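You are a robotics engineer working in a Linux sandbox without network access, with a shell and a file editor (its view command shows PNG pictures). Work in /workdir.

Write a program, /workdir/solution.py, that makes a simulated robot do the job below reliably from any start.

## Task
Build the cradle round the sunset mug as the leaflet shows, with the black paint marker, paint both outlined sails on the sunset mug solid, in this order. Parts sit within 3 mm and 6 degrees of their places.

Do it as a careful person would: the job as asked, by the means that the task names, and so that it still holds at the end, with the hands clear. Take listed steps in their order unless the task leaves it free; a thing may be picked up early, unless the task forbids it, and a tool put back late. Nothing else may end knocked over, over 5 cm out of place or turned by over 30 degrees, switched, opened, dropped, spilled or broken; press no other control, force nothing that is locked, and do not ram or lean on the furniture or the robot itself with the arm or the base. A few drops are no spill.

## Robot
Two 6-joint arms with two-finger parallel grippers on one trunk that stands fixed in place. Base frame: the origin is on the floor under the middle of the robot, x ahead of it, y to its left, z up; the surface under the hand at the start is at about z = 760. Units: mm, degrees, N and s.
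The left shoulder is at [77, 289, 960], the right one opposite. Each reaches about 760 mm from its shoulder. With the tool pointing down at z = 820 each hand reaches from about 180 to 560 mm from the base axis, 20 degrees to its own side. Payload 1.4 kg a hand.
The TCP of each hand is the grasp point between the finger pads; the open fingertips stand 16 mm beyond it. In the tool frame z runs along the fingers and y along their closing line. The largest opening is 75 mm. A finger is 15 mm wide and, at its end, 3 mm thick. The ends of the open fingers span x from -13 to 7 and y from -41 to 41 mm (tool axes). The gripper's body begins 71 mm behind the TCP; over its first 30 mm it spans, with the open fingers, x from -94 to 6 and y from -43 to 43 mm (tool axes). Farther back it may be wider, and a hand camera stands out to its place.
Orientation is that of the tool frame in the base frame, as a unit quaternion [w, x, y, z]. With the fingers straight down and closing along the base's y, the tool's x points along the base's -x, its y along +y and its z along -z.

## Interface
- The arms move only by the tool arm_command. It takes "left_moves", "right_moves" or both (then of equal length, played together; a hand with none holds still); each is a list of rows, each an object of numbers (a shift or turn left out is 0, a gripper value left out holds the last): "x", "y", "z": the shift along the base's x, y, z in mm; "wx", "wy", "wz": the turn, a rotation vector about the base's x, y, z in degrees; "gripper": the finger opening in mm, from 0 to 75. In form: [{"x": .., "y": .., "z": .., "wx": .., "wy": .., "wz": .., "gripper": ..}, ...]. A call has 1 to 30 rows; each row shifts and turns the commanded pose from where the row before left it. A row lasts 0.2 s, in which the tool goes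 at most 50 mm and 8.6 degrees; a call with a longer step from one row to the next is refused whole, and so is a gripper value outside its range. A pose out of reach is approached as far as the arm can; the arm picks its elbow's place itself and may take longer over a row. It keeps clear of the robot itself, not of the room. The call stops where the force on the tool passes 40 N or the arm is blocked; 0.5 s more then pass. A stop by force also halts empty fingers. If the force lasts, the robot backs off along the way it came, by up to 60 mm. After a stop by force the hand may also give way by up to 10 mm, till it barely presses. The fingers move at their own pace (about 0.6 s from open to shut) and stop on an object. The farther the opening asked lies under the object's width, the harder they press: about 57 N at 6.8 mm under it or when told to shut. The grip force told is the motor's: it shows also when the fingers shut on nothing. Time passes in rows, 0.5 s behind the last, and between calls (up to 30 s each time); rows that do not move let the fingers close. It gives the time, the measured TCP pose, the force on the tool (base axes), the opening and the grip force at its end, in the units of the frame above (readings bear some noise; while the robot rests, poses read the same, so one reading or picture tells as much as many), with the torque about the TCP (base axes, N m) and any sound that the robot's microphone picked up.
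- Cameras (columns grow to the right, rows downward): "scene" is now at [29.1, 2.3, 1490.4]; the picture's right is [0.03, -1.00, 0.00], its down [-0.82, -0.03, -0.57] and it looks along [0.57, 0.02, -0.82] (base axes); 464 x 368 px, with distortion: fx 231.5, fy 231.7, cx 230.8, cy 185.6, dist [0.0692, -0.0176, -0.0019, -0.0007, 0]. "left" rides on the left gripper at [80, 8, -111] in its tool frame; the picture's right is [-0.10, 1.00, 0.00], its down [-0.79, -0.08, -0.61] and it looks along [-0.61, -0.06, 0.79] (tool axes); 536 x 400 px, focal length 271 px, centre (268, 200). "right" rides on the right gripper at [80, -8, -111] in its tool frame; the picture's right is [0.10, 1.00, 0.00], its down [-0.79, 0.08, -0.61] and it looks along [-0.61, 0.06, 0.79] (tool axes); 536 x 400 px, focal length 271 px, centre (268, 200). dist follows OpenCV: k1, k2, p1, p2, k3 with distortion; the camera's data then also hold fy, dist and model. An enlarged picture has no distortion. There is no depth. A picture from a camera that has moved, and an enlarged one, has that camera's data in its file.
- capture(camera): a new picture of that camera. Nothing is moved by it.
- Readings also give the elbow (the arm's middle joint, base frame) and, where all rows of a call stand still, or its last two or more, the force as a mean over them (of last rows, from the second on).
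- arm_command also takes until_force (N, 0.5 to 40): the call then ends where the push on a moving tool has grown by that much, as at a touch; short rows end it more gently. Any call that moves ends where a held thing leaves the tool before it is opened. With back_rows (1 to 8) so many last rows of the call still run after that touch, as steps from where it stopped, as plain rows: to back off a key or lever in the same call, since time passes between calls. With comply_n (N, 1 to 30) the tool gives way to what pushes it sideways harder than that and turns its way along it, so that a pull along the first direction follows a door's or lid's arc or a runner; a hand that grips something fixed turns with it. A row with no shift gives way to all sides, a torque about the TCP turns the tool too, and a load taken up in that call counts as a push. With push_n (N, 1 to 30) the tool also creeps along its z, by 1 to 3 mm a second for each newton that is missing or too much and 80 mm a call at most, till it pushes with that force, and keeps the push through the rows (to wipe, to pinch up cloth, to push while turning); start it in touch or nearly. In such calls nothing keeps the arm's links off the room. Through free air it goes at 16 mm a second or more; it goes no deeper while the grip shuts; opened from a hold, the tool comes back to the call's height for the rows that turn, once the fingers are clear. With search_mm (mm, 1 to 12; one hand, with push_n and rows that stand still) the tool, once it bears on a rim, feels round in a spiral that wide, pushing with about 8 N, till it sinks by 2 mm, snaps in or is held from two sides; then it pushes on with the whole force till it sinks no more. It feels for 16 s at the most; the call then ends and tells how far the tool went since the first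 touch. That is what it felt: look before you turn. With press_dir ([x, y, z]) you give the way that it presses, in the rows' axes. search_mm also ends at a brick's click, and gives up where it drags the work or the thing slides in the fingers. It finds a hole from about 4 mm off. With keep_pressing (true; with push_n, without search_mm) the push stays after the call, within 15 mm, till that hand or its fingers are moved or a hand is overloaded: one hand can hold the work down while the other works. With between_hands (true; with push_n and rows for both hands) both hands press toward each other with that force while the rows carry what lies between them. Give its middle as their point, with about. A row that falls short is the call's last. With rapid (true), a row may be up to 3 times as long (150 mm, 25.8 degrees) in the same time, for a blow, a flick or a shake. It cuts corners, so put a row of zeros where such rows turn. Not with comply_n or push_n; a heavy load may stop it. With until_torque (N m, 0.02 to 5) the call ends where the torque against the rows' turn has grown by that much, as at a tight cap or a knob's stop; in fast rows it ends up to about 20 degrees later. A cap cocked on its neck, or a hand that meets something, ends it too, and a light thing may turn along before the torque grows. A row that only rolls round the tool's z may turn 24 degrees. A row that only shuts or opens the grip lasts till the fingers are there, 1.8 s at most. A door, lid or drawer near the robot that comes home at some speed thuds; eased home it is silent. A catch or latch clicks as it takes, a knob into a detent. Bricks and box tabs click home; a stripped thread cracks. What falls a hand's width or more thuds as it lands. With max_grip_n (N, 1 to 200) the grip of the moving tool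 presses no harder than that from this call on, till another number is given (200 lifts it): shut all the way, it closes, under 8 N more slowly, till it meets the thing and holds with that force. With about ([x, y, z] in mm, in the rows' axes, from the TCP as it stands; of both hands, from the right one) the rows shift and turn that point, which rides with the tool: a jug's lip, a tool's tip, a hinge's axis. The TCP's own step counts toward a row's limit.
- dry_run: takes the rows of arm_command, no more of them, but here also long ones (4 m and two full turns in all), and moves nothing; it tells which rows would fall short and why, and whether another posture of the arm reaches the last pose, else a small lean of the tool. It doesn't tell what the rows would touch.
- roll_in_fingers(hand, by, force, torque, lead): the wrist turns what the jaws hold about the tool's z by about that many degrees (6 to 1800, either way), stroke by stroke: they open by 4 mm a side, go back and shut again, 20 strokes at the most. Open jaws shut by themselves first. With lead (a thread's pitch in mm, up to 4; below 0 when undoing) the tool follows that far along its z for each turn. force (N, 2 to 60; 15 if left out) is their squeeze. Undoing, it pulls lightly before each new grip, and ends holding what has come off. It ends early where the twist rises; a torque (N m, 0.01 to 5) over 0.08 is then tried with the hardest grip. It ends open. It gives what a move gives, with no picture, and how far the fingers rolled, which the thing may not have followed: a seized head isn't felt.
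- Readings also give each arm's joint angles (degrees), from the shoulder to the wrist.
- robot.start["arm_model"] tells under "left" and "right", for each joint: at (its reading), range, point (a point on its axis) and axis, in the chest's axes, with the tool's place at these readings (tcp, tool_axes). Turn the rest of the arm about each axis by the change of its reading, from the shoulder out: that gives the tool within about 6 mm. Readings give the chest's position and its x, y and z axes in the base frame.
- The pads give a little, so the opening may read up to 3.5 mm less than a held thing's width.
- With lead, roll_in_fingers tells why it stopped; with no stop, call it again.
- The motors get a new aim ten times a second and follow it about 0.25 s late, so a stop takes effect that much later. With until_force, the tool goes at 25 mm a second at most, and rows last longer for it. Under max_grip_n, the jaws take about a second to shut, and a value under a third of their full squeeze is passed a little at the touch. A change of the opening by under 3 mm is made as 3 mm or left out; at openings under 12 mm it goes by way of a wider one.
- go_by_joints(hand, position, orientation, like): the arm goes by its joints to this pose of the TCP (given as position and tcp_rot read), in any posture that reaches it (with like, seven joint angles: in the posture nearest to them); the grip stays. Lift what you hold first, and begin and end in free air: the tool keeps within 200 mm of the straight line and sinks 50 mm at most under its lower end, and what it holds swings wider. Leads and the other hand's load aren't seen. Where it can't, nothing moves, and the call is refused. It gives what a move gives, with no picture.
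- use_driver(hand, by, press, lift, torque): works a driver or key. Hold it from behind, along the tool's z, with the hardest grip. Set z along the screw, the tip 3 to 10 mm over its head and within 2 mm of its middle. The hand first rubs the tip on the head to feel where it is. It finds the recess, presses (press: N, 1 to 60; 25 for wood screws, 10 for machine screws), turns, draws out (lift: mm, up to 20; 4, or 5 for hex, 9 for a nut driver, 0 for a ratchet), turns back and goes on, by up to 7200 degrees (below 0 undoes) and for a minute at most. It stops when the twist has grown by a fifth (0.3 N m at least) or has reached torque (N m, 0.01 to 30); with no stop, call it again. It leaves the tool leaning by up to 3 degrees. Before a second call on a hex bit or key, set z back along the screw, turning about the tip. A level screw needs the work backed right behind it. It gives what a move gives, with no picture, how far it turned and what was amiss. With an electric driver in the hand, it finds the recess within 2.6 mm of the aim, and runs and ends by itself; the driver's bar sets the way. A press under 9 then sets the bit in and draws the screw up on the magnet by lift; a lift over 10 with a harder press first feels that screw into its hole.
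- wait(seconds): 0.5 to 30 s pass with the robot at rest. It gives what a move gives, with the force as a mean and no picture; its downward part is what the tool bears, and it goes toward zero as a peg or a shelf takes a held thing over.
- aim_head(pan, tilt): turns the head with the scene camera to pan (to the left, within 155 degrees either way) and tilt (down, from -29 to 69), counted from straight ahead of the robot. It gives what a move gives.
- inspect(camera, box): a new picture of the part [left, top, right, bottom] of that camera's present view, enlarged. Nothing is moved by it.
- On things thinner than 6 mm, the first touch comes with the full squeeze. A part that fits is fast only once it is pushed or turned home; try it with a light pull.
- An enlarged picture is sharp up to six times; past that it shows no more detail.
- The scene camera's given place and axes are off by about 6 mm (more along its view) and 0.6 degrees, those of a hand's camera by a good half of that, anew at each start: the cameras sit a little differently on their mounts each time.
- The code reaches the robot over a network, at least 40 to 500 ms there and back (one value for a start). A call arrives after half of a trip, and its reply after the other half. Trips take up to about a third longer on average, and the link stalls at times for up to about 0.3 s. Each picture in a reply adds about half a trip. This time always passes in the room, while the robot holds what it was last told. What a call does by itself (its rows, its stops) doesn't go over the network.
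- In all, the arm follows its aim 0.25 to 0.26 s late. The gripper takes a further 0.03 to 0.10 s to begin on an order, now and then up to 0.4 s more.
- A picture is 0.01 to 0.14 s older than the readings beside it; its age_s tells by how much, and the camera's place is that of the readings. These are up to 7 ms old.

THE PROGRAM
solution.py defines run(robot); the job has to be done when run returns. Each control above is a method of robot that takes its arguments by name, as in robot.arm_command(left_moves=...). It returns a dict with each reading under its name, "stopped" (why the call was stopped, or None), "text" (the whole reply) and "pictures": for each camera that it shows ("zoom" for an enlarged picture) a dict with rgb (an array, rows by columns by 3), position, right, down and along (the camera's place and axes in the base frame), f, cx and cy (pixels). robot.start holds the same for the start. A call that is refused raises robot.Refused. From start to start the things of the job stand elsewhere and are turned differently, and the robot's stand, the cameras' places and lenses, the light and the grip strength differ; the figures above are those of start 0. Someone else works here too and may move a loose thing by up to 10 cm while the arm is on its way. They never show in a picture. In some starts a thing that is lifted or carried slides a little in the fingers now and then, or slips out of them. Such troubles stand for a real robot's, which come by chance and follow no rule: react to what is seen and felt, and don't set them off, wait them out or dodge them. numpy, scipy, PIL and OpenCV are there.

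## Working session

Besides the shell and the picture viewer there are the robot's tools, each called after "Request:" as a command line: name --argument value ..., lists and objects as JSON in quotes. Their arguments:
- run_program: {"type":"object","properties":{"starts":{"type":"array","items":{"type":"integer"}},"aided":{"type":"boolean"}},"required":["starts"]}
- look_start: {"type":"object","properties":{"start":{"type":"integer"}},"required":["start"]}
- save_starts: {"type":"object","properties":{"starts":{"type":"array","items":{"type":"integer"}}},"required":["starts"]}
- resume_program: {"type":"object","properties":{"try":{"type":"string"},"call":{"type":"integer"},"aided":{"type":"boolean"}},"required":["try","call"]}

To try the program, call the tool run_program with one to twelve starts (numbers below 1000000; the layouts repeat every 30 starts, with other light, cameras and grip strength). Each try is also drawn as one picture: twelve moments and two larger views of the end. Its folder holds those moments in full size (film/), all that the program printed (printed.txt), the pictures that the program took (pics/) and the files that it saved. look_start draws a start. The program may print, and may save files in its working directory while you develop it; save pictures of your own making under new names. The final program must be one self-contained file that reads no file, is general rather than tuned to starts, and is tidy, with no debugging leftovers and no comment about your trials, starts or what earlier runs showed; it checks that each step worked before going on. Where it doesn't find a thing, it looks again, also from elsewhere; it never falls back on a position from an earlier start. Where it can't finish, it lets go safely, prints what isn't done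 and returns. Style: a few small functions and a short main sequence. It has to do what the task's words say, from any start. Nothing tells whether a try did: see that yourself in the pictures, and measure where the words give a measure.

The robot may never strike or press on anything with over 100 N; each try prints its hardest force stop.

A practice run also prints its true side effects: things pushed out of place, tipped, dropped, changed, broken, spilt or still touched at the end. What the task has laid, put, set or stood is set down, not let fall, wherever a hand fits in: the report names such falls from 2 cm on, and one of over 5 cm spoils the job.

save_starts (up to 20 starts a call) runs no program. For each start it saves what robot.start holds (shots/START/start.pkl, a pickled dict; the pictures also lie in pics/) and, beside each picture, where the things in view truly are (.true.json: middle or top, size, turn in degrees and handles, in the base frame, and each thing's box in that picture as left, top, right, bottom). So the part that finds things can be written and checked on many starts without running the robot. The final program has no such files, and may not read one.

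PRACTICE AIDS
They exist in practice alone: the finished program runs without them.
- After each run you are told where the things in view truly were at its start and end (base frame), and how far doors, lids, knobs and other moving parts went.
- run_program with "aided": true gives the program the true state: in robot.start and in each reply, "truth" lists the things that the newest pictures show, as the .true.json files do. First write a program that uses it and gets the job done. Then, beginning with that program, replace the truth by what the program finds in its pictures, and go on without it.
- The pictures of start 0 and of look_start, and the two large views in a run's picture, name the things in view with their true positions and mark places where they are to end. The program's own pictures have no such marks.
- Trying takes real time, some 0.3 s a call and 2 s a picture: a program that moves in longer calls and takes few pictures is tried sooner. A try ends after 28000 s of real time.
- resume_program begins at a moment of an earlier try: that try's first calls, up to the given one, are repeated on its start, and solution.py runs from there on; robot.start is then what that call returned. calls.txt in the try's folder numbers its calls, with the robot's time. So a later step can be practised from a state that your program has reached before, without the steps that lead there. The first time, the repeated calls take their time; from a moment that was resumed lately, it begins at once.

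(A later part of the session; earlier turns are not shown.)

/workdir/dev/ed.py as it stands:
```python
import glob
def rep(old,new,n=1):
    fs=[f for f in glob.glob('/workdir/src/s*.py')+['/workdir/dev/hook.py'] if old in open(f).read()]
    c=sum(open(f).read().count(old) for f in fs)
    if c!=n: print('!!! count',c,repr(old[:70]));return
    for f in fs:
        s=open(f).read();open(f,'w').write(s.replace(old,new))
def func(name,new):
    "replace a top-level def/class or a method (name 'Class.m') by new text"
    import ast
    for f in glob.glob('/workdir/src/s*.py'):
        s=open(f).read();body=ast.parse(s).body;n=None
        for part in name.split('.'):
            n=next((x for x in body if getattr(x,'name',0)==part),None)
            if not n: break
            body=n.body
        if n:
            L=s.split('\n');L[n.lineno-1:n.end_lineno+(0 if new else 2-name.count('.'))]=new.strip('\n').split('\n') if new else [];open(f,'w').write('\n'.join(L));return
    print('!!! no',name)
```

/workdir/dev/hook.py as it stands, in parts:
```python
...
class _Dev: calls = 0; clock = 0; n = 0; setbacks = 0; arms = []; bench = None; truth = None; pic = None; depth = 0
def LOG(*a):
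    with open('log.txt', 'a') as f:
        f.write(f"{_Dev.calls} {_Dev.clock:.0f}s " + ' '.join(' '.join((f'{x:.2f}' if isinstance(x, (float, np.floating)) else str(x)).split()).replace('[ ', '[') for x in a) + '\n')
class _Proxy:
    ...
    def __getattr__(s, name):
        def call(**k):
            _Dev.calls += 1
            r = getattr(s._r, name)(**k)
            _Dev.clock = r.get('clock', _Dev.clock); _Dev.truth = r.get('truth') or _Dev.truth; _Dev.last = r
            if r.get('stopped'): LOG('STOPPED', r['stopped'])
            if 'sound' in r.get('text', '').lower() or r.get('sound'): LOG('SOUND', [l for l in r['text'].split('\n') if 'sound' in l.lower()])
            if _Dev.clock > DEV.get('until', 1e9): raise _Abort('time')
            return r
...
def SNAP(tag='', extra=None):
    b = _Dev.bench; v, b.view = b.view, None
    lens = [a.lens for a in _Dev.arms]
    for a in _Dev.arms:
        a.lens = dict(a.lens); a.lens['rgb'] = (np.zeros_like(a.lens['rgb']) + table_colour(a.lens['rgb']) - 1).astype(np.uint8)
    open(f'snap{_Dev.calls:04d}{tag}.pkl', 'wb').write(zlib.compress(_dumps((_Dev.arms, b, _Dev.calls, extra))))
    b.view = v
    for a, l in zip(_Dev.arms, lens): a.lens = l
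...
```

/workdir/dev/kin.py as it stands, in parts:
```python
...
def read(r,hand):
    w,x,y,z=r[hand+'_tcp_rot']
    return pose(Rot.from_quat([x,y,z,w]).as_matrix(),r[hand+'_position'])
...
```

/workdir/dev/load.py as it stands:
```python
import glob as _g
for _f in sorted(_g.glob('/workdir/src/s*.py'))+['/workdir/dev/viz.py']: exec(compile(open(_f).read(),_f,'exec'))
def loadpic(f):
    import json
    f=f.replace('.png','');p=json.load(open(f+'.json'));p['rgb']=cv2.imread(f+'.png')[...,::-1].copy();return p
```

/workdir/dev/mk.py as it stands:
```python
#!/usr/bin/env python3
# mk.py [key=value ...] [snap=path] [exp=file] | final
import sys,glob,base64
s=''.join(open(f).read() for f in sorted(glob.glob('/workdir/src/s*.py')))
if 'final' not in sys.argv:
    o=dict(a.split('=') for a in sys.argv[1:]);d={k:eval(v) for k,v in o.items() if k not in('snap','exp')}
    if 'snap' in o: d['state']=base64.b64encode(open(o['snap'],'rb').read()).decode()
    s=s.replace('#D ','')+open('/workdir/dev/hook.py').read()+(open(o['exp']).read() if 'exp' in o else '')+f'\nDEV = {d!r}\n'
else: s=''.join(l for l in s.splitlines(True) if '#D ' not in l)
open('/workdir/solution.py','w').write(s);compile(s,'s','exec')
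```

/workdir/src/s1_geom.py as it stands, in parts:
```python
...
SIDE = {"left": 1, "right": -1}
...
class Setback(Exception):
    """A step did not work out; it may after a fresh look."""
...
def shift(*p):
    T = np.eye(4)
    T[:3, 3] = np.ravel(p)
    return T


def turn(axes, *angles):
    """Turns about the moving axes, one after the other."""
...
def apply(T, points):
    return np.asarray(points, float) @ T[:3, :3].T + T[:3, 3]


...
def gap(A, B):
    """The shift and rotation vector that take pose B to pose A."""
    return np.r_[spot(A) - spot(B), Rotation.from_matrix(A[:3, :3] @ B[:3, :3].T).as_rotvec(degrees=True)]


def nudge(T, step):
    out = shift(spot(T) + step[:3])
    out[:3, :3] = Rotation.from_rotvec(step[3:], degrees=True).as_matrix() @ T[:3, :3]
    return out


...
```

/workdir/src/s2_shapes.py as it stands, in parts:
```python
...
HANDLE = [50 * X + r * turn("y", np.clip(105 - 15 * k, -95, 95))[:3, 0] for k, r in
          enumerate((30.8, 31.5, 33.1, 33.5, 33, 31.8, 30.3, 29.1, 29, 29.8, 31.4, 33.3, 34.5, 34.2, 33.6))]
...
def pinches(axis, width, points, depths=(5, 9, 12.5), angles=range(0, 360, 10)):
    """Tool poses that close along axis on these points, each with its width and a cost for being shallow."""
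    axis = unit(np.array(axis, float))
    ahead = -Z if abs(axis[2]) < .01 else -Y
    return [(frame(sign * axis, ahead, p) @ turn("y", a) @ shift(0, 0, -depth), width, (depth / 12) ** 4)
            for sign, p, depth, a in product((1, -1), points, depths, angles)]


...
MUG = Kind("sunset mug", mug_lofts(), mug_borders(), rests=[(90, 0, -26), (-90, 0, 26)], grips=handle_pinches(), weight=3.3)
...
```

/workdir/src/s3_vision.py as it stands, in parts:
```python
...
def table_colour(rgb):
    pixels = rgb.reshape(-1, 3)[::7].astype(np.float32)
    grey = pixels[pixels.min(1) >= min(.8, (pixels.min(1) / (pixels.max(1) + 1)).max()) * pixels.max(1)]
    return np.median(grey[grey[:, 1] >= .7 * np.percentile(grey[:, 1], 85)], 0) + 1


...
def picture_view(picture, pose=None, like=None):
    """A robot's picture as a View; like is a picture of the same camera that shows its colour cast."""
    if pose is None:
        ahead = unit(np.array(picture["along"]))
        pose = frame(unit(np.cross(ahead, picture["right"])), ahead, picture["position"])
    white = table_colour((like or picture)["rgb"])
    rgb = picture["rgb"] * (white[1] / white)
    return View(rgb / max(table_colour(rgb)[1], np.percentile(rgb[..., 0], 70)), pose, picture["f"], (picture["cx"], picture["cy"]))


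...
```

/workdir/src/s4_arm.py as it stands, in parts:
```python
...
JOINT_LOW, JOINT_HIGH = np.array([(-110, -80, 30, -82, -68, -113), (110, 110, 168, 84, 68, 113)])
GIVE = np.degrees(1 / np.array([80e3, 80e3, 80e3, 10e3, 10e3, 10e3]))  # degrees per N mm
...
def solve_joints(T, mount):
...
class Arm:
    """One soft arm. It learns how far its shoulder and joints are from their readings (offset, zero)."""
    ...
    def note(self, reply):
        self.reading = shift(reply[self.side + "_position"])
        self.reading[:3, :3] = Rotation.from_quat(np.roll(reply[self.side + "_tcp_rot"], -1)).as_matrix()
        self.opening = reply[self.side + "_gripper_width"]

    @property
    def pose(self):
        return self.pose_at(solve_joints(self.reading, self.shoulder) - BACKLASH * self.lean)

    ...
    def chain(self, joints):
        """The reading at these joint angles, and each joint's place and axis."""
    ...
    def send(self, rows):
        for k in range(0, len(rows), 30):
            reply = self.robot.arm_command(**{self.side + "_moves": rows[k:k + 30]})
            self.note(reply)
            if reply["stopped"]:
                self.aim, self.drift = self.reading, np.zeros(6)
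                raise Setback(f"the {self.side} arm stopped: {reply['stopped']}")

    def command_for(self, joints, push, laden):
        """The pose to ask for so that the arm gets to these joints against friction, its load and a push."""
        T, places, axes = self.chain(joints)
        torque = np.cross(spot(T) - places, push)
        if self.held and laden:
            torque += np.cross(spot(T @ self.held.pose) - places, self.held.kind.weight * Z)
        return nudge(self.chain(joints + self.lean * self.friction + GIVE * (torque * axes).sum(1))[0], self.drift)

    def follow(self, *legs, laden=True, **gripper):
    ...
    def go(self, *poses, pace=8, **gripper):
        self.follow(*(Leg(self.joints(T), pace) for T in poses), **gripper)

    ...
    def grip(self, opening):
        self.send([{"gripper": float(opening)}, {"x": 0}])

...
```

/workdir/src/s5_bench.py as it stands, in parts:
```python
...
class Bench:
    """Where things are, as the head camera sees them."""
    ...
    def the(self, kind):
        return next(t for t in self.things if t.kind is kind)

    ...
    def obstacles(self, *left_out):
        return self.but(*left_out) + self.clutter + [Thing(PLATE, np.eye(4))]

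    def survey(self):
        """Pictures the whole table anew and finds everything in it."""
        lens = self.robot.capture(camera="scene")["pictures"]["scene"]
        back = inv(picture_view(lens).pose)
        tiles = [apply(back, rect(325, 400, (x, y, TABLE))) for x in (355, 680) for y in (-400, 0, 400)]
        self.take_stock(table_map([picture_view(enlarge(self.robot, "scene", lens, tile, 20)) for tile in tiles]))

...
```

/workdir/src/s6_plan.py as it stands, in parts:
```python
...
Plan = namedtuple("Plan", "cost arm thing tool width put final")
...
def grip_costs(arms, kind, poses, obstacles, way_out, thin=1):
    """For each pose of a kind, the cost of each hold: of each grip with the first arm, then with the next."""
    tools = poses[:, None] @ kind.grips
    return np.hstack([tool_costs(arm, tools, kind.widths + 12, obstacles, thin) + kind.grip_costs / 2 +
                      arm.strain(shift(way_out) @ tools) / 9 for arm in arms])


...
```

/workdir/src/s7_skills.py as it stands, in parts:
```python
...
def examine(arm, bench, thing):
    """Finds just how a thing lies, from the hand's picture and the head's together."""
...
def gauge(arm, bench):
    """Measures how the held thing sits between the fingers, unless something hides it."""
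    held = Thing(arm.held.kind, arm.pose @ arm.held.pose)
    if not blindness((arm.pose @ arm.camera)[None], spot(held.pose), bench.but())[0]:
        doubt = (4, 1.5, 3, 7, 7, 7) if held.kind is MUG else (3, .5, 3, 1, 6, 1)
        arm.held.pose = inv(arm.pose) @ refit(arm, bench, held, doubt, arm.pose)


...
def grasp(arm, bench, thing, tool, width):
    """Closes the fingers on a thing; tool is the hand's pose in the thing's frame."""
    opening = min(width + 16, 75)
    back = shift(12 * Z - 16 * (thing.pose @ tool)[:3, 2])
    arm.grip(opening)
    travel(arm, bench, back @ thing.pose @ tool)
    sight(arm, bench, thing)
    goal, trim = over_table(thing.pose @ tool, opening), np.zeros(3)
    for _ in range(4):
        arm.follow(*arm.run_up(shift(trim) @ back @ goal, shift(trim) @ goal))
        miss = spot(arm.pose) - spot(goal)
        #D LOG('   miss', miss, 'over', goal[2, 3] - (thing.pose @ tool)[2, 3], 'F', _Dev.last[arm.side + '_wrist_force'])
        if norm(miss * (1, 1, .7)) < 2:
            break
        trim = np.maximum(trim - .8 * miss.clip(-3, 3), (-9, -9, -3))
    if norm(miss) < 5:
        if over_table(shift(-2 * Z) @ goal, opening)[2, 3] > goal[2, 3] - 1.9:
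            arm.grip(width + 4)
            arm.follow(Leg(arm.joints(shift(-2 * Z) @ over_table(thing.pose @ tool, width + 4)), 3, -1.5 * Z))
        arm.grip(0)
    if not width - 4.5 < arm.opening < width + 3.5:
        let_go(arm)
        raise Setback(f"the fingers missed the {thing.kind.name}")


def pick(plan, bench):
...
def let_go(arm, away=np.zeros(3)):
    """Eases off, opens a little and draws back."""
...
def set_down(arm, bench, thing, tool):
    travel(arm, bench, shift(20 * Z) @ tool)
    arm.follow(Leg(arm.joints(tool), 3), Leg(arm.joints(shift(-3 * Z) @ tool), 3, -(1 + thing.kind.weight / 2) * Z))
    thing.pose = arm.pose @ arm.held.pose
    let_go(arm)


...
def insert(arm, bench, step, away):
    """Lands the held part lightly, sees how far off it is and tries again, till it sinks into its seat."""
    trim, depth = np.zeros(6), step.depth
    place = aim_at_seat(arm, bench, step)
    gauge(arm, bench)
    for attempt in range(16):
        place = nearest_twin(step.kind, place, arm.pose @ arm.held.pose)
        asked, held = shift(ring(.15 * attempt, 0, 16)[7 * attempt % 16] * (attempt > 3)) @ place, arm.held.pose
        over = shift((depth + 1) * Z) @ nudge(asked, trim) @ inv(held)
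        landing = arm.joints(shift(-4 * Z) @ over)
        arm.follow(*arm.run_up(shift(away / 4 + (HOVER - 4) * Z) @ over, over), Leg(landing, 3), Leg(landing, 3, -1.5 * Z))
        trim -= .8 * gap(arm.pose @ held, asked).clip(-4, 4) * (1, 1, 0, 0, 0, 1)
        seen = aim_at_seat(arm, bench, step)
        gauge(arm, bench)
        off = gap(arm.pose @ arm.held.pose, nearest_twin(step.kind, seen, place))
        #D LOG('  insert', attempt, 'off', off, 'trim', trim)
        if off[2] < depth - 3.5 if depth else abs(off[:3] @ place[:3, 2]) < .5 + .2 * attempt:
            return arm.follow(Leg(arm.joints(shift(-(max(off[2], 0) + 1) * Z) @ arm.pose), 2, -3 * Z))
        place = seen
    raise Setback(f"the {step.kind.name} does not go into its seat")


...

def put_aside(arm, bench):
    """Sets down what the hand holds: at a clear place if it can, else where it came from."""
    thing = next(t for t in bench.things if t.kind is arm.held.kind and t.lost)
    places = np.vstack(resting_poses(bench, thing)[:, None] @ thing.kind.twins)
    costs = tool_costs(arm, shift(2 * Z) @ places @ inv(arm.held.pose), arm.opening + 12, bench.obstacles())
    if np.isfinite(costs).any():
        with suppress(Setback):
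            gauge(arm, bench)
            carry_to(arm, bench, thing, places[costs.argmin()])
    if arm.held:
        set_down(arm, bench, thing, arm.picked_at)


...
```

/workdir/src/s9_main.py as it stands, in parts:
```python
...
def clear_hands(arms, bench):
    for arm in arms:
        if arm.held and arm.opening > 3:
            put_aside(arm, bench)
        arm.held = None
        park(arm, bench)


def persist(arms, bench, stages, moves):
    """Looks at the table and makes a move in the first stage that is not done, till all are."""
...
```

```bash
cd /workdir/dev && cat > t34.py <<'E'
exec(open('load.py').read())
def tc2(rgb):
    p=rgb.reshape(-1,3)[::7].astype(np.float32)
    p=p[p.max(1)<240]
    g=p[p.min(1)>=.8*p.max(1)]
    g=g[g[:,1]>=.7*np.percentile(g[:,1],85)]
    return np.median(g/g[:,1:2],0)
ims=[]
for s in range(30):
    st=pickle.load(open(f'/workdir/shots/{s}/start.pkl','rb'));o=[]
    for c in('left','right','scene'):
        rgb=st['pictures'][c]['rgb'];w=table_colour(rgb);w2=tc2(rgb)
        o.append(f"{c[0]} {w[1]:.0f} clip {(rgb.max(2)>250).mean():.2f} {(w/w[1])[[0,2]].round(2)} {w2[[0,2]].round(2)}")
    print(s,' | '.join(o))
E
python3 t34.py
```

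```text
0 l 179 clip 0.00 [1.02 1.01] [1.02 1.01] | r 212 clip 0.05 [1.06 0.98] [1.05 1.  ] | s 226 clip 0.12 [1.   0.98] [1.01 0.99]
1 l 217 clip 0.09 [1.03 0.96] [1.03 0.96] | r 216 clip 0.04 [1.09 0.96] [1.09 0.96] | s 188 clip 0.00 [1.03 0.97] [1.03 0.97]
2 l 191 clip 0.02 [0.93 1.06] [0.93 1.06] | r 253 clip 0.55 [1.01 0.94] [1.13 0.95] | s 210 clip 0.05 [1.06 0.98] [1.05 0.97]
3 l 191 clip 0.01 [1.01 1.01] [1.   1.02] | r 193 clip 0.00 [0.99 1.01] [0.99 1.01] | s 211 clip 0.05 [1.05 0.96] [1.04 0.96]
4 l 212 clip 0.10 [1.04 0.99] [1.05 0.98] | r 202 clip 0.02 [1.07 0.98] [1.07 0.98] | s 200 clip 0.08 [1.13 0.94] [1.13 0.92]
5 l 226 clip 0.10 [1.02 1.02] [1.02 1.  ] | r 210 clip 0.04 [1.06 0.98] [1.05 0.98] | s 206 clip 0.02 [1.02 0.96] [1.02 0.96]
6 l 189 clip 0.03 [0.99 1.02] [0.99 1.03] | r 204 clip 0.03 [1.09 0.95] [1.09 0.96] | s 187 clip 0.00 [1.02 0.98] [1.02 0.98]
7 l 206 clip 0.01 [1.   1.02] [1.   1.02] | r 204 clip 0.00 [1.04 0.98] [1.04 0.99] | s 203 clip 0.04 [1.01 0.98] [1.01 0.98]
8 l 186 clip 0.01 [1.02 1.01] [1.02 1.01] | r 250 clip 0.34 [1.02 0.99] [1.03 1.  ] | s 186 clip 0.00 [0.98 1.01] [0.97 1.01]
9 l 176 clip 0.00 [1.06 0.97] [1.06 0.97] | r 240 clip 0.30 [1.05 0.97] [1.05 0.98] | s 203 clip 0.02 [1.03 0.96] [1.04 0.96]
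10 l 199 clip 0.03 [1.03 0.99] [1.02 0.99] | r 222 clip 0.15 [1.04 0.97] [1.04 0.98] | s 225 clip 0.14 [1.04 0.96] [1.04 0.96]
11 l 167 clip 0.00 [1.01 1.01] [1.01 1.01] | r 220 clip 0.09 [1.03 1.  ] [1.02 1.01] | s 196 clip 0.00 [1.01 0.95] [1.01 0.95]
12 l 204 clip 0.00 [1.03 0.99] [1.03 0.99] | r 196 clip 0.00 [1.05 0.99] [1.05 0.99] | s 197 clip 0.02 [1.03 0.94] [1.02 0.95]
13 l 194 clip 0.01 [1.03 0.97] [1.03 0.97] | r 210 clip 0.02 [1.04 0.97] [1.04 0.97] | s 206 clip 0.04 [1.03 0.98] [1.03 0.98]
14 l 181 clip 0.00 [0.97 1.02] [0.98 1.03] | r 214 clip 0.04 [1.02 1.  ] [1.01 1.  ] | s 201 clip 0.04 [0.93 1.03] [0.93 1.03]
15 l 186 clip 0.00 [1.03 0.98] [1.03 0.98] | r 188 clip 0.00 [1.03 0.98] [1.02 0.99] | s 207 clip 0.04 [0.99 1.  ] [0.99 1.  ]
16 l 193 clip 0.00 [1.02 0.99] [1.01 1.  ] | r 218 clip 0.04 [0.94 1.03] [0.94 1.03] | s 194 clip 0.00 [1.02 0.99] [1.02 0.99]
17 l 191 clip 0.00 [1.03 0.98] [1.03 0.98] | r 188 clip 0.00 [1.04 0.99] [1.03 1.  ] | s 205 clip 0.03 [1.03 0.96] [1.04 0.96]
18 l 189 clip 0.00 [1.03 0.98] [1.03 0.99] | r 212 clip 0.03 [1.05 0.97] [1.05 0.98] | s 198 clip 0.01 [1.04 0.96] [1.04 0.96]
19 l 186 clip 0.01 [1.05 0.97] [1.05 0.97] | r 195 clip 0.01 [1.11 0.92] [1.1  0.93] | s 183 clip 0.01 [1.1  0.95] [1.11 0.94]
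20 l 177 clip 0.01 [1.03 1.01] [1.02 1.01] | r 212 clip 0.01 [0.98 1.02] [0.98 1.02] | s 178 clip 0.00 [1.01 0.99] [1.01 0.99]
21 l 171 clip 0.00 [1.04 0.97] [1.03 0.98] | r 201 clip 0.00 [1.05 0.97] [1.04 0.99] | s 174 clip 0.00 [1.03 0.98] [1.03 0.98]
22 l 177 clip 0.00 [1.02 0.99] [1.03 0.99] | r 228 clip 0.13 [1.04 0.97] [1.04 0.98] | s 190 clip 0.00 [1.03 0.97] [1.02 0.98]
23 l 195 clip 0.00 [1.02 1.  ] [1.02 1.01] | r 214 clip 0.10 [0.96 1.03] [0.95 1.05] | s 206 clip 0.04 [1.02 0.99] [1.02 0.99]
24 l 191 clip 0.00 [1.03 0.97] [1.03 0.98] | r 216 clip 0.04 [1.01 0.98] [1.01 0.98] | s 204 clip 0.02 [1.03 0.94] [1.03 0.94]
25 l 196 clip 0.02 [0.99 1.01] [0.99 1.01] | r 216 clip 0.09 [1.06 0.93] [1.06 0.95] | s 209 clip 0.02 [1.04 0.96] [1.04 0.96]
26 l 183 clip 0.00 [1.04 0.97] [1.04 0.97] | r 198 clip 0.00 [1.05 0.98] [1.05 0.98] | s 185 clip 0.00 [1.07 0.96] [1.07 0.96]
27 l 187 clip 0.00 [1.03 0.97] [1.03 0.97] | r 197 clip 0.02 [1.06 0.98] [1.06 0.98] | s 219 clip 0.17 [1.09 0.93] [1.09 0.93]
28 l 205 clip 0.06 [1.09 0.95] [1.09 0.94] | r 205 clip 0.00 [1.02 0.99] [1.02 1.  ] | s 211 clip 0.05 [1.05 0.96] [1.05 0.96]
29 l 223 clip 0.07 [1.05 0.96] [1.05 0.96] | r 189 clip 0.00 [1.1  0.93] [1.09 0.94] | s 210 clip 0.02 [1.04 0.91] [1.04 0.91]
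```

```bash
cd /workdir/dev && python3 - <<'E'
from ed import *
func('table_colour','''
def table_colour(rgb, limit=999):
    """The middle one of the light, greyish colours that stay under limit."""
    pixels = rgb.reshape(-1, 3)[::7].astype(np.float32) + 1
    pixels = pixels[pixels.max(1) < limit]
    grey = pixels[pixels.min(1) >= min(.8, (pixels.min(1) / (pixels.max(1) + 1)).max()) * pixels.max(1)]
    return np.median(grey[grey[:, 1] >= .7 * np.percentile(grey[:, 1], 85)], 0)
''')
rep('''table_colour((like or picture)["rgb"])''','''table_colour((like or picture)["rgb"], 240)''')
rep('''table_colour(a.lens['rgb']) - 1''','''table_colour(a.lens['rgb'], 240) - 1''')
rep('''if off[2] < depth - 3.5 if depth else''','''if off[2] < depth - 3.5 and norm(off[:2]) < 4 if depth else''')
rep('''        self.opening = reply[self.side + "_gripper_width"]
''','''        self.opening, self.squeeze = reply[self.side + "_gripper_width"], reply[self.side + "_grip_force"]
''')
rep('''        arm.grip(0)
    if not width''','''        with suppress(Setback):  # the jolt of closing on a heavy thing may stop the call
            arm.grip(0)
    if not width''')
rep('''            put_aside(arm, bench)
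        arm.held = None
''','''            put_aside(arm, bench)
        elif arm.held or arm.squeeze > 5:
            let_go(arm)
''')
rep('''            if 'sound' in r.get''','''            if name == 'arm_command':
                extra = [l for l in r['text'].split('\\n') if not l.startswith(('left_', 'right_', 'clock', 'chest', 'head')) and l.strip()]
                if extra and not r.get('stopped') and ('short' in str(extra) or _Dev.calls < 12): LOG('TEXT', extra)
            if 'sound' in r.get''')
E
cat x_mug.py | head -30; grep -n "279\|28[0-4]" ../runs/027_start0/calls.txt | head; ./c 027_start0 268 290 . 170
```

```text
def experiment(robot):
    arms, bench = [Arm(robot, side) for side in SIDE], Bench(robot)
    arm, base = arms[1], bench.the(BASE); out = []
    mug = bench.the(MUG); mug.pose, mug.lost = base.pose @ LEAFLET[3].place, False
    p = spot(mug.pose)
    for tilt, lean, roll, back, far in [(0,0,0,0,110),(-15,0,0,-10,100),(25,0,0,30,110),(45,0,0,20,90),(0,0,80,20,110),(0,0,-80,20,110),(10,30,70,30,110),(10,-30,-70,30,110),(10,-30,70,30,110),(10,30,-70,30,110),(20,20,40,30,100),(20,-20,-40,30,100),(-10,0,0,0,65)]:
        T = pointing(p, 0, tilt) @ turn('xz', lean, roll) @ shift(back, 0, -far)
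        if not np.isfinite(tool_costs(arm, T[None], 75, bench.obstacles())[0]): print('skip', tilt, lean, roll); continue
        travel(arm, bench, T, gripper=75)
        cam = arm.pose @ arm.camera
        pics = [enlarge(robot, 'right', arm.lens, apply(inv(cam), c), m) for c, m in ((np.vstack([base.corners, mug.corners]), 10), (mug.corners, 10), ((p + 41 * Z)[None], 25))]
        out.append((arm.pose, cam, pics))
    pickle.dump((out, base.pose, arm.lens), open('mug.pkl', 'wb'))
118:118 281.9 s arm_command
119:119 283.9 s arm_command
279:279 649.5 s arm_command
280:280 650.6 s arm_command
281:281 653.8 s arm_command
282:282 654.8 s arm_command
283:283 655.8 s arm_command
284:284 659.0 s arm_command
548:548 1281.1 s arm_command
549:549 1281.5 s capture
268 survey lost: [] base [395.7 -298 88.9]
271 refit base 0.90 363 [0.1 -1.7 -0.4 -0.2 0.8 -0.2]
272 refit mug 0.70 923 [0.2 0.2 1.3 -0.2 1.8 -0.3]
272 sits [0.2 0.2 1.3 -0.2 1.8 -0.3]
275 examined peg [0.1 -0.1 0.1 -0.6 -0.2 18.8] off [-6.9 -0 3.6] zero [0.5 0.3 -0.2 -0.7 -2.2 -0.3]
275 PICK peg right 8.21 w 14 True [438.2 -22.3 802.1] tilt 9.3 at [1 -3 28]
278 refit peg 0.89 211 [-0.3 -1.2 -2.3 -1.9 -1.6 3 ]
279 miss [4.7 -5.2 78.3] over 0.00 F [-0.3, 0.9, -2.0]
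281 miss [4.5 -4.3 52.9] over 0.00 F [3.7, 1.4, 0.5]
282 miss [4.5 -5.4 73.1] over 0.00 F [-11.3, -4.2, -2.1]
284 miss [5.9 -5.6 47.3] over 0.00 F [3.3, 1.9, 1.4]
288 !! fingers missed the stop peg
```

```bash
cd /workdir/dev && cat > x_short.py <<'E'
def experiment(robot):
    def show(r): print([l for l in r['text'].split('\n') if not l.startswith(('right_', 'chest', 'head', 'left_w', 'left_g', 'left_e'))], [k for k in r if not k.startswith(('left','right'))], r['stopped'])
    show(robot.arm_command(left_moves=[{'z': 10}] * 14 + [{'z': -10}] * 14))
    show(robot.arm_command(left_moves=[{'z': -10}] * 3))
    show(robot.arm_command(left_moves=[{'x': 20}] * 15 + [{'x': -20}] * 15))
    show(robot.arm_command(left_moves=[{'x': -10}] * 3))
E
python3 mk.py exp=x_short.py
```

```text
(no output)
```

Request:
run_program --starts '[0]'

```text
start 0: the program ran to its end; ended at 6 s after 4 calls; force stops 0; side effects: none; picture: runs/028_start0/film.png
truly, at the start (base frame, mm): vee block middle [410.0, 102.0, 792.0], turned -88.0 degrees; vee block middle [462.0, 103.0, 792.0], turned -88.0 degrees; stop peg middle [438.0, 25.0, 802.0], turned -88.0 degrees; stop peg middle [439.0, -19.0, 802.0], turned -88.0 degrees; stop peg middle [440.0, -63.0, 802.0], turned -88.0 degrees; hand rest middle [393.0, 14.0, 803.0], turned -161.0 degrees; cork pad middle [368.0, 264.0, 772.0], turned -18.0 degrees; sunset mug middle [590.0, -165.0, 792.0], turned -83.0 degrees; black paint marker middle [454.0, -217.0, 766.0], turned 144.0 degrees; small ware board middle [436.0, 85.0, 770.0], turned -88.0 degrees; wheel head middle [615.0, 150.0, 816.0], turned to -0.0 degrees (shut 0.0, open 360.0); banding wheel middle [615.0, 150.0, 780.0], turned -90.0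 degrees; cradle base middle [575.0, -355.0, 771.0], turned -90.0 degrees
truly, at the end (base frame, mm): vee block middle [410.0, 102.0, 792.0], turned -88.0 degrees; vee block middle [462.0, 103.0, 792.0], turned -88.0 degrees; stop peg middle [438.0, 25.0, 802.0], turned -88.0 degrees; stop peg middle [439.0, -19.0, 802.0], turned -88.0 degrees; stop peg middle [440.0, -63.0, 802.0], turned -88.0 degrees; hand rest middle [393.0, 14.0, 803.0], turned -161.0 degrees; cork pad middle [368.0, 264.0, 772.0], turned -18.0 degrees; sunset mug middle [590.0, -165.0, 792.0], turned -83.0 degrees; black paint marker middle [454.0, -217.0, 766.0], turned 144.0 degrees; small ware board middle [436.0, 85.0, 770.0], turned -88.0 degrees; wheel head middle [615.0, 150.0, 816.0], turned to -0.0 degrees (shut 0.0, open 360.0); banding wheel middle [615.0, 150.0, 780.0], turned -90.0 degrees; cradle base middle [575.0, -355.0, 771.0], turned -90.0 degrees; hair dryer switch middle [598.0, 396.0, 805.0], slid to -0.0 (shut 0.0, open 16.0); hair dryer middle [553.0, 405.0, 789.0], turned -152.0 degrees; brush water jar middle [755.0, 15.0, 808.0], turned -90.0 degrees
truly, parts that move: wheel head turns from 0 (shut) to 360 (open) degrees: -0 at the start, -0 to -0 on the way, -0 at the end; hair dryer switch slides from 0 (shut) to 16 (open) mm: -0 at the start, -0 to -0 on the way, -0 at the end
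['clock: 1.5', 'left_position: [314.5, 104.1, 1017.4]', 'left_tcp_rot: [-0.001, 0.001, 1.0, -0.004]', 'left_joint angles: [33.1, 19.8, 0.0, 72.8, 87.3, 89.5, 33.0]', 'left hand out of reach, approached as far as the arm can: row 4 (row 4: joint 4 at its end (1 is at the shoulder); short by 5.0 mm and 0.0 degrees)', "left joints allow a turn about the tool's z of: [20.0, -80.0]"] ['stopped', 'text', 'clock', 'chest position', 'chest axes', 'head pan, tilt', 'pictures'] None
['clock: 2.9', 'left_position: [316.1, 102.1, 988.0]', 'left_tcp_rot: [-0.004, 0.002, 1.0, -0.003]', 'left_joint angles: [33.2, 19.6, 0.0, 79.8, 80.7, 89.5, 33.0]', "left joints allow a turn about the tool's z of: [160.0, -80.0]"] ['stopped', 'text', 'clock', 'chest position', 'chest axes', 'head pan, tilt', 'pictures'] None
['clock: 4.6', 'left_position: [384.8, 101.6, 989.3]', 'left_tcp_rot: [0.002, 0.0, 1.0, -0.004]', 'left_joint angles: [28.1, 34.7, 0.0, 56.9, 87.9, 89.6, 28.1]', 'left hand out of reach, approached as far as the arm can: row 4 (row 4: joint 4 at its end (1 is at the shoulder); short by 10.0 mm and 0.0 degrees)', "left joints allow a turn about the tool's z of: [10.0, -90.0]"] ['stopped', 'text', 'clock', 'chest position', 'chest axes', 'head pan, tilt', 'pictures'] None
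['clock: 6.0', 'left_position: [359.7, 103.3, 985.5]', 'left_tcp_rot: [-0.004, 0.003, 1.0, -0.003]', 'left_joint angles: [29.6, 28.8, 0.0, 67.3, 84.2, 89.6, 29.4]', "left joints allow a turn about the tool's z of: [150.0, -90.0]"] ['stopped', 'text', 'clock', 'chest position', 'chest axes', 'head pan, tilt', 'pictures'] None
clock 6.0 calls 4
```

```bash
cd /workdir/dev && python3 - <<'E'
import pickle
st=pickle.load(open('/workdir/shots/0/start.pkl','rb'));m=st['arm_model']['right']
print([ (j['at'],j['range']) for j in m['joints']] if 'joints' in m else m)
from ed import *
rep('''            if reply["stopped"]:
                self.aim, self.drift = self.reading, np.zeros(6)
                raise Setback(f"the {self.side} arm stopped: {reply['stopped']}")''','''            if reply["stopped"] or "short by" in reply["text"]:
                self.aim, self.drift = self.reading, np.zeros(6)
                raise Setback(f"the {self.side} arm {reply['stopped'] or 'fell short'}")''')
rep('''        return nudge(self.chain(joints + self.lean * self.friction + GIVE * (torque * axes).sum(1))[0], self.drift)
''','''        aim = nudge(self.chain(joints + self.lean * self.friction + GIVE * (torque * axes).sum(1))[0], self.drift)
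        return self.chain(solve_joints(aim, self.shoulder).clip(JOINT_LOW - 2, JOINT_HIGH + 2))[0]
''')
rep('''('short' in str(extra) or _Dev.calls < 12)''','''any(w in str(extra) for w in ('short', 'reach', 'clear'))''')
E
cat > x_mug2.py <<'E'
def variant(ks, roll):
    g = [(shift(HANDLE[k]) @ turn('z', roll) @ shift(-HANDLE[k]) @ T, w, c) for k in ks for T, w, c in
         pinches(np.cross(Y, HANDLE[k + 1] - HANDLE[k - 1]), 9, [HANDLE[k]], [10], range(-55, 56, 5))]
    MUG.grips, MUG.widths, MUG.grip_costs = (np.array([x[k] for x in g]) for k in range(3))
def experiment(robot):
    arms, bench = [Arm(robot, side) for side in SIDE], Bench(robot)
    robot.aim_head(pan=0, tilt=60)
    persist(arms, bench, (calibrate, ready_marker), 5)
    mug = bench.the(MUG)
    for n, (ks, roll) in enumerate([((7,), 26), ((7,), 13), ((7,), 0), ((7,), 13)] + [((k,), r) for k in (7, 5) for r in (26, 13, 0)]):
        try:
            clear_hands(arms, bench); bench.survey()
            variant(ks, roll)
            def plan_for(first=None):
                c = grip_costs(arms, MUG, mug.pose[None], bench.obstacles(mug), 35 * Z)[0]
                if first: c = np.where(np.arange(len(c)) // len(MUG.grips) == arms.index(first), c, np.inf)
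                h, g = divmod(c.argmin(), len(MUG.grips)); return Plan(c.min(), arms[h], mug, MUG.grips[g], 9, mug.pose, False)
            plan = plan_for()
            if not np.isfinite(plan.cost): LOG('VAR', ks, roll, 'impossible'); continue
            examine(plan.arm, bench, mug); plan = plan_for(plan.arm); arm = plan.arm
            if not np.isfinite(plan.cost): LOG('VAR', ks, roll, 'impossible'); continue
            was = mug.pose
            pick(plan, bench)
            def rel(): return gap(inv(was) @ arm.picked_at @ arm.held.pose, np.eye(4))[3:]
            r1 = rel(); at = arm.pose; deep = apply(arm.held.pose, HANDLE[ks[0]])
            for _ in range(2): arm.go(shift(-40 * X) @ at, shift(15 * Z) @ at, at, pace=18)
            gauge(arm, bench)
            LOG('VAR', ks, roll, arm.side, 'tilt', np.degrees(np.arccos(-(was @ plan.tool)[2, 2])), 'W', arm.opening, 'handle at', deep, 'rot', r1, rel(), apply(arm.held.pose, HANDLE[ks[0]]))
            if n == 3: put_aside(arm, bench)
            else: set_down(arm, bench, mug, was @ inv(arm.held.pose) if roll == 0 else arm.picked_at)
        except Setback: LOG('VAR', ks, roll, 'failed')
E
python3 mk.py exp=x_mug2.py
```

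```text
{'at': [29.24, 12.34, 0.0, 90.45, 77.22, 89.54, 28.96], 'range': [[-148.0, 173.0], [-88.0, 118.0], [0.0, 0.0], [2.0, 175.0], [-88.0, 88.0], [2.0, 178.0], [-118.0, 118.0]], 'point': [[60.0, -300.0, -40.9], [77.4, -290.2, 0.0], [77.4, -290.2, 0.0], [126.7, -262.6, 257.9], [346.7, -139.4, 262.2], [381.2, -120.2, 188.2], [346.6, -139.2, 152.9]], 'axis': [[0.0, 0.0, 1.0], [-0.4885, 0.8726, 0.0], [0.0, 0.0, 0.0], [-0.4885, 0.8726, 0.0], [-0.4885, 0.8726, 0.0], [-0.8726, -0.4885, 0.0002], [-0.004, 0.0069, -1.0]], 'slides': [False, False, False, False, False, False, False], 'tcp': [302.1, -138.5, 22.0], 'tool_axes': [[-1.0, -0.005, 0.004], [-0.0049, 1.0, 0.0069], [-0.004, 0.0069, -1.0]]}
```

Request:
run_program --starts '[0,7,3,1]'

```text
start 0: the program ran to its end; ended at 719 s after 316 calls; force stops 0; side effects: none; picture: runs/029_start0/film.png
truly, at the start (base frame, mm): vee block middle [410.0, 102.0, 792.0], turned -88.0 degrees; vee block middle [462.0, 103.0, 792.0], turned -88.0 degrees; stop peg middle [438.0, 25.0, 802.0], turned -88.0 degrees; stop peg middle [439.0, -19.0, 802.0], turned -88.0 degrees; stop peg middle [440.0, -63.0, 802.0], turned -88.0 degrees; hand rest middle [393.0, 14.0, 803.0], turned -161.0 degrees; cork pad middle [368.0, 264.0, 772.0], turned -18.0 degrees; sunset mug middle [590.0, -165.0, 792.0], turned -83.0 degrees; black paint marker middle [454.0, -217.0, 766.0], turned 144.0 degrees; small ware board middle [436.0, 85.0, 770.0], turned -88.0 degrees; wheel head middle [615.0, 150.0, 816.0], turned to -0.0 degrees (shut 0.0, open 360.0); banding wheel middle [615.0, 150.0, 780.0], turned -90.0 degrees; cradle base middle [575.0, -355.0, 771.0], turned -90.0 degrees
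truly, at the end (base frame, mm): vee block middle [410.0, 102.0, 792.0], turned -88.0 degrees; vee block middle [462.0, 103.0, 792.0], turned -88.0 degrees; stop peg middle [438.0, 25.0, 802.0], turned -88.0 degrees; stop peg middle [439.0, -19.0, 802.0], turned -88.0 degrees; stop peg middle [440.0, -63.0, 802.0], turned -88.0 degrees; hand rest middle [393.0, 14.0, 803.0], turned -161.0 degrees; cork pad middle [368.0, 264.0, 772.0], turned -18.0 degrees; sunset mug middle [573.0, -161.0, 792.0], turned -25.0 degrees; black paint marker middle [333.0, -500.0, 766.0], turned -30.0 degrees; cradle base middle [575.0, -356.0, 771.0], turned -90.0 degrees; stirring stick middle [782.0, -220.0, 761.0], turned -84.0 degrees; small ware board middle [436.0, 85.0, 770.0], turned -88.0 degrees; brush water jar middle [755.0, 15.0, 808.0], turned -90.0 degrees; mixing cup middle [810.0, -100.0, 781.0], turned -90.0 degrees; flat paint brush middle [812.0, -246.0, 764.0], turned -92.0 degrees; wheel head middle [615.0, 150.0, 816.0], turned to -0.0 degrees (shut 0.0, open 360.0)
truly, parts that move: wheel head turns from 0 (shut) to 360 (open) degrees: -0 at the start, -0 to -0 on the way, -0 at the end; hair dryer switch slides from 0 (shut) to 16 (open) mm: -0 at the start, -0 to -0 on the way, -0 at the end; nib of the black marker slides from 0 (shut) to 3 (open) mm: -0 at the start, -0 to -0 on the way, -0 at the end
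clock 718.9 calls 316

start 7: the program ran to its end; ended at 477 s after 224 calls; force stops 0; side effects: none; picture: runs/029_start7/film.png
truly, at the start (base frame, mm): vee block middle [476.0, 230.0, 792.0], turned -87.0 degrees; vee block middle [528.0, 233.0, 792.0], turned -87.0 degrees; stop peg middle [506.0, 154.0, 802.0], turned -87.0 degrees; stop peg middle [508.0, 110.0, 802.0], turned -87.0 degrees; stop peg middle [511.0, 66.0, 802.0], turned -87.0 degrees; hand rest middle [426.0, 386.0, 799.0], turned -92.0 degrees; cork pad middle [509.0, 418.0, 773.0], turned -95.0 degrees; sunset mug middle [640.0, -15.0, 792.0], turned -83.0 degrees; black paint marker middle [476.0, -72.0, 766.0], turned 151.0 degrees; small ware board middle [503.0, 213.0, 770.0], turned -87.0 degrees; wheel head middle [665.0, 300.0, 816.0], turned to -0.0 degrees (shut 0.0, open 360.0)
truly, at the end (base frame, mm): vee block middle [476.0, 230.0, 792.0], turned -87.0 degrees; vee block middle [528.0, 233.0, 792.0], turned -87.0 degrees; stop peg middle [506.0, 154.0, 802.0], turned -87.0 degrees; stop peg middle [508.0, 110.0, 802.0], turned -87.0 degrees; stop peg middle [511.0, 66.0, 802.0], turned -87.0 degrees; hand rest middle [426.0, 386.0, 799.0], turned -92.0 degrees; cork pad middle [509.0, 418.0, 773.0], turned -95.0 degrees; sunset mug middle [673.0, 3.0, 792.0], turned -69.0 degrees; black paint marker middle [333.0, -527.0, 766.0], turned -30.0 degrees; small ware board middle [503.0, 213.0, 770.0], turned -87.0 degrees; brush water jar middle [805.0, 165.0, 808.0], turned -90.0 degrees; mixing cup middle [860.0, 50.0, 781.0], turned -90.0 degrees; stirring stick middle [832.0, -70.0, 761.0], turned -84.0 degrees; cradle base middle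 [625.0, -205.0, 771.0], turned -90.0 degrees; wheel head middle [665.0, 300.0, 816.0], turned to -0.0 degrees (shut 0.0, open 360.0); banding wheel middle [665.0, 300.0, 780.0], turned -90.0 degrees
truly, parts that move: wheel head turns from 0 (shut) to 360 (open) degrees: -0 at the start, -0 to -0 on the way, -0 at the end; hair dryer switch slides from 0 (shut) to 16 (open) mm: -0 at the start, -0 to -0 on the way, -0 at the end; nib of the black marker slides from 0 (shut) to 3 (open) mm: -0 at the start, -0 to -0 on the way, -0 at the end
clock 476.9 calls 224

start 3: the program ran to its end; ended at 691 s after 309 calls; force stops 0; side effects: none; picture: runs/029_start3/film.png
truly, at the start (base frame, mm): vee block middle [419.0, 188.0, 792.0], turned -90.0 degrees; vee block middle [471.0, 188.0, 792.0], turned -90.0 degrees; stop peg middle [445.0, 110.0, 802.0], turned -90.0 degrees; stop peg middle [445.0, 66.0, 802.0], turned -90.0 degrees; stop peg middle [445.0, 22.0, 802.0], turned -90.0 degrees; hand rest middle [518.0, 319.0, 796.0], turned 158.0 degrees; cork pad middle [385.0, 376.0, 771.0], turned 96.0 degrees; sunset mug middle [590.0, -65.0, 792.0], turned -83.0 degrees; black paint marker middle [420.0, -164.0, 766.0], turned 157.0 degrees; small ware board middle [445.0, 170.0, 770.0], turned -90.0 degrees; wheel head middle [615.0, 250.0, 816.0], turned to 0.2 degrees (shut 0.0, open 360.0); banding wheel middle [615.0, 250.0, 780.0], turned -90.0 degrees; cradle base middle [575.0, -255.0, 771.0], turned -90.0 degrees; hair dryer switch middle [598.0, 496.0, 805.0], slid to -0.0 (shut 0.0, open 16.0); hair dryer middle [553.0, 505.0, 789.0], turned -152.0 degrees
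truly, at the end (base frame, mm): vee block middle [418.0, 188.0, 792.0], turned -90.0 degrees; vee block middle [470.0, 188.0, 792.0], turned -90.0 degrees; stop peg middle [443.0, 110.0, 802.0], turned -90.0 degrees; stop peg middle [443.0, 66.0, 802.0], turned -90.0 degrees; stop peg middle [437.0, 20.0, 803.0], turned -88.0 degrees; hand rest middle [518.0, 319.0, 796.0], turned 158.0 degrees; cork pad middle [385.0, 376.0, 771.0], turned 96.0 degrees; sunset mug middle [386.0, -161.0, 792.0], turned -143.0 degrees; black paint marker middle [320.0, -532.0, 766.0], turned -31.0 degrees; cradle base middle [575.0, -255.0, 771.0], turned -90.0 degrees; small ware board middle [444.0, 170.0, 770.0], turned -90.0 degrees; test tile middle [480.0, -590.0, 763.0], turned -82.0 degrees; cap of the black marker middle [515.0, -469.0, 766.0], turned -52.0 degrees; sponge middle [460.0, -750.0, 776.0]; grey paint marker middle [711.0, -371.0, 770.0], turned -50.0 degrees; brush water jar middle [755.0, 115.0, 808.0], turned -90.0 degrees
truly, parts that move: wheel head turns from 0 (shut) to 360 (open) degrees: 0.2 at the start, 0.1 to 0.2 on the way, 0.1 at the end; hair dryer switch slides from 0 (shut) to 16 (open) mm: -0 at the start, -0 to -0 on the way, -0 at the end; nib of the black marker slides from 0 (shut) to 3 (open) mm: -0 at the start, -0 to -0 on the way, -0 at the end
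clock 690.5 calls 309

start 1: the program ran to its end; ended at 593 s after 273 calls; force stops 0; side effects: none; picture: runs/029_start1/film.png
truly, at the start (base frame, mm): vee block middle [471.0, 106.0, 792.0], turned -91.0 degrees; vee block middle [523.0, 106.0, 792.0], turned -91.0 degrees; stop peg middle [496.0, 28.0, 802.0], turned -91.0 degrees; stop peg middle [496.0, -16.0, 802.0], turned -91.0 degrees; stop peg middle [496.0, -60.0, 802.0], turned -91.0 degrees; hand rest middle [429.0, 163.0, 793.0], turned 14.0 degrees; cork pad middle [574.0, 219.0, 773.0], turned -15.0 degrees; sunset mug middle [640.0, -165.0, 792.0], turned -83.0 degrees; black paint marker middle [527.0, -244.0, 766.0], turned 139.0 degrees; hair dryer middle [603.0, 405.0, 789.0], turned -152.0 degrees; cradle base middle [625.0, -355.0, 771.0], turned -90.0 degrees; small ware board middle [497.0, 88.0, 770.0], turned -91.0 degrees; hair dryer switch middle [648.0, 396.0, 805.0], slid to -0.0 (shut 0.0, open 16.0)
truly, at the end (base frame, mm): vee block middle [471.0, 106.0, 792.0], turned -91.0 degrees; vee block middle [523.0, 106.0, 792.0], turned -91.0 degrees; stop peg middle [496.0, 28.0, 802.0], turned -91.0 degrees; stop peg middle [496.0, -16.0, 802.0], turned -91.0 degrees; stop peg middle [496.0, -60.0, 802.0], turned -91.0 degrees; hand rest middle [429.0, 163.0, 793.0], turned 14.0 degrees; cork pad middle [574.0, 219.0, 773.0], turned -15.0 degrees; sunset mug middle [669.0, -131.0, 792.0], turned -22.0 degrees; black paint marker middle [310.0, -501.0, 766.0], turned -30.0 degrees; cradle base middle [625.0, -355.0, 771.0], turned -90.0 degrees; small ware board middle [497.0, 88.0, 770.0], turned -91.0 degrees; brush water jar middle [805.0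, 15.0, 808.0], turned -90.0 degrees; stirring stick middle [832.0, -220.0, 761.0], turned -84.0 degrees; mixing cup middle [860.0, -100.0, 781.0], turned -90.0 degrees; wheel head middle [665.0, 150.0, 816.0], turned to -0.0 degrees (shut 0.0, open 360.0); banding wheel middle [665.0, 150.0, 780.0], turned -90.0 degrees
truly, parts that move: hair dryer switch slides from 0 (shut) to 16 (open) mm: -0 at the start, -0 to -0 on the way, -0 at the end; wheel head turns from 0 (shut) to 360 (open) degrees: -0 at the start, -0 to -0 on the way, -0 at the end; nib of the black marker slides from 0 (shut) to 3 (open) mm: -0 at the start, -0 to -0 on the way, -0 at the end
clock 593.3 calls 273
```

```bash
cd /workdir/dev && for s in 0 7 3 1; do echo == $s; ./l 029_start$s "VAR|SETBACK|TEXT|SOUND" 190; done
```

```text
== 0
67 163s VAR (7,) 26 right tilt 24.95 W 8.10 handle at [2.1 1 13.3] rot [-2.2 -0.4 20.6] [0.9 0.6 28.6] [2.5 0.7 14.4]
94 223s VAR (7,) 13 right tilt 28.87 W 8.10 handle at [1.2 0.7 15.8] rot [0.1 -1.3 16.4] [0 -1.3 16.8] [1.3 0.7 16 ]
124 297s VAR (7,) 0 right tilt 30.46 W 8.10 handle at [2.2 0.7 14.7] rot [-1 0.6 4.7] [-1.2 0.6 5 ] [2.2 0.7 14.8]
152 362s VAR (7,) 13 right tilt 16.51 W 8.40 handle at [1.5 0.7 13.7] rot [-1.7 1 17.6] [-1.9 1.1 17.9] [1.5 0.8 13.7]
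176 408s SETBACK the sunset mug is not seen where it should be
176 408s VAR (7,) 26 failed
204 472s VAR (7,) 13 right tilt 13.75 W 8.40 handle at [-0.4 0.8 13.7] rot [-1.2 -0 16.8] [-1.4 0 17.1] [-0.4 0.8 13.7]
231 530s VAR (7,) 0 right tilt 25.42 W 8.40 handle at [-1.2 0.7 14.9] rot [-0.4 -1.5 4.3] [-0.4 -1.5 4.6] [-1.2 0.7 14.9]
259 593s VAR (5,) 26 right tilt 10.13 W 8.60 handle at [1.2 1.1 11.8] rot [-0.2 4.2 23.2] [0 4.8 28.4] [1.5 1.2 12.2]
289 660s VAR (5,) 13 right tilt 11.51 W 8.80 handle at [-0.5 1.2 11.9] rot [1.1 0.9 12.7] [1.4 0.8 14.4] [-0.6 1.3 12 ]
316 719s SETBACK the right arm stopped in row 10 (right hand): the held thing left the tool; the commanded pose is now the measured one
316 719s VAR (5,) 0 failed
== 7
55 122s VAR (7,) 26 impossible
62 122s VAR (7,) 13 impossible
83 174s VAR (7,) 0 left tilt 40.04 W 7.60 handle at [-1.2 0.3 19.9] rot [1.2 -8 4 ] [1 -8.2 4 ] [-1.1 0.3 20.1]
96 193s VAR (7,) 13 impossible
103 193s VAR (7,) 26 impossible
110 193s VAR (7,) 13 impossible
132 252s VAR (7,) 0 left tilt 36.37 W 8.00 handle at [1.2 0.8 17.5] rot [2.9 -2.9 5.9] [3.5 -3.1 6.6] [1.4 0.9 17.7]
162 332s VAR (5,) 26 right tilt 44.92 W 8.00 handle at [6.7 -1.7 13.5] rot [1 6.3 21.2] [0.4 9.8 21.9] [8.5 0.6 11.2]
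191 399s VAR (5,) 13 left tilt 41.57 W 8.40 handle at [3.5 1.3 14.4] rot [-5.7 1.6 17.7] [-5.9 1.8 17.5] [3.6 1.3 14.4]
219 464s VAR (5,) 0 left tilt 33.83 W 8.40 handle at [2.1 1.4 15.3] rot [-0.5 -0.3 0.1] [-0.7 -0.1 0.5] [2 1.3 15.4]
== 3
69 161s VAR (7,) 26 right tilt 34.94 W 7.80 handle at [6 0.2 11.5] rot [-1.1 4.7 21.2] [-1.4 4.8 23.7] [6.5 0.3 11.5]
98 229s VAR (7,) 13 left tilt 37.92 W 7.80 handle at [3.4 0.8 15.9] rot [1.6 -0.7 13.1] [0.4 -0.8 13.7] [3.2 0.8 15.9]
112 249s VAR (7,) 0 impossible
135 305s VAR (7,) 13 left tilt 37.94 W 7.80 handle at [3.1 0.7 15.9] rot [1.6 -0.7 13.6] [0.3 -0.7 14.1] [3.1 0.6 15.8]
165 368s SETBACK the sunset mug is not seen where it should be
165 368s VAR (7,) 26 failed
166 368s SETBACK the sunset mug is not seen where it should be
195 440s VAR (7,) 13 right tilt 13.51 W 8.40 handle at [-0.5 0.6 13.1] rot [-0.7 0.6 15.5] [-0.7 0.5 15.8] [-0.5 0.7 13 ]
222 500s VAR (7,) 0 left tilt 33.92 W 8.10 handle at [1.3 0.6 17 ] rot [0.1 -1.1 2.1] [0.2 -1.1 2.4] [1.4 0.6 17 ]
247 549s SETBACK the sunset mug is not seen where it should be
247 549s VAR (5,) 26 failed
248 549s SETBACK the sunset mug is not seen where it should be
275 609s VAR (5,) 13 right tilt 13.73 W 8.60 handle at [-0.4 1.1 12.4] rot [-0.4 0.4 11.4] [-0.4 0.6 11.9] [-0.4 1.2 12.2]
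304 676s VAR (5,) 0 left tilt 28.70 W 8.40 handle at [1.5 1.1 15.3] rot [-2.3 2.3 5.6] [-2.5 2.4 6.2] [1.5 1.1 15.3]
== 1
72 174s VAR (7,) 26 right tilt 35.34 W 8.10 handle at [4.1 0.4 13.3] rot [1.3 2 23.7] [1.3 1.9 27.1] [4.6 0.6 13.4]
85 192s VAR (7,) 13 impossible
92 192s VAR (7,) 0 impossible
99 192s VAR (7,) 13 impossible
121 252s VAR (7,) 26 right tilt 35.43 W 8.10 handle at [4.1 0.4 13.5] rot [1.7 1.7 24.5] [1.4 1.9 27.3] [4.5 0.6 13.5]
150 324s VAR (7,) 13 right tilt 38.10 W 8.10 handle at [3.4 0.5 14.8] rot [1.2 0.7 13.9] [-0.3 0.7 14.8] [3.4 0.6 14.8]
179 387s VAR (7,) 0 right tilt 33.55 W 8.30 handle at [1.6 0.6 15.5] rot [0.9 0 4.9] [0.7 0.2 5.3] [1.5 0.6 15.6]
210 460s VAR (5,) 26 right tilt 29.96 W 7.50 handle at [11.5 -0.7 11 ] rot [-3.4 17 23.6] [-2 17.2 31.5] [12.3 -0.4 11.8]
239 526s SETBACK the sunset mug is not seen where it should be
239 526s VAR (5,) 13 failed
240 526s SETBACK the sunset mug is not seen where it should be
268 583s VAR (5,) 0 right tilt 23.71 W 8.50 handle at [1.2 1.1 13.6] rot [-2.6 3.6 3.3] [-2.7 3.6 3.6] [1.1 1.1 13.7]
```

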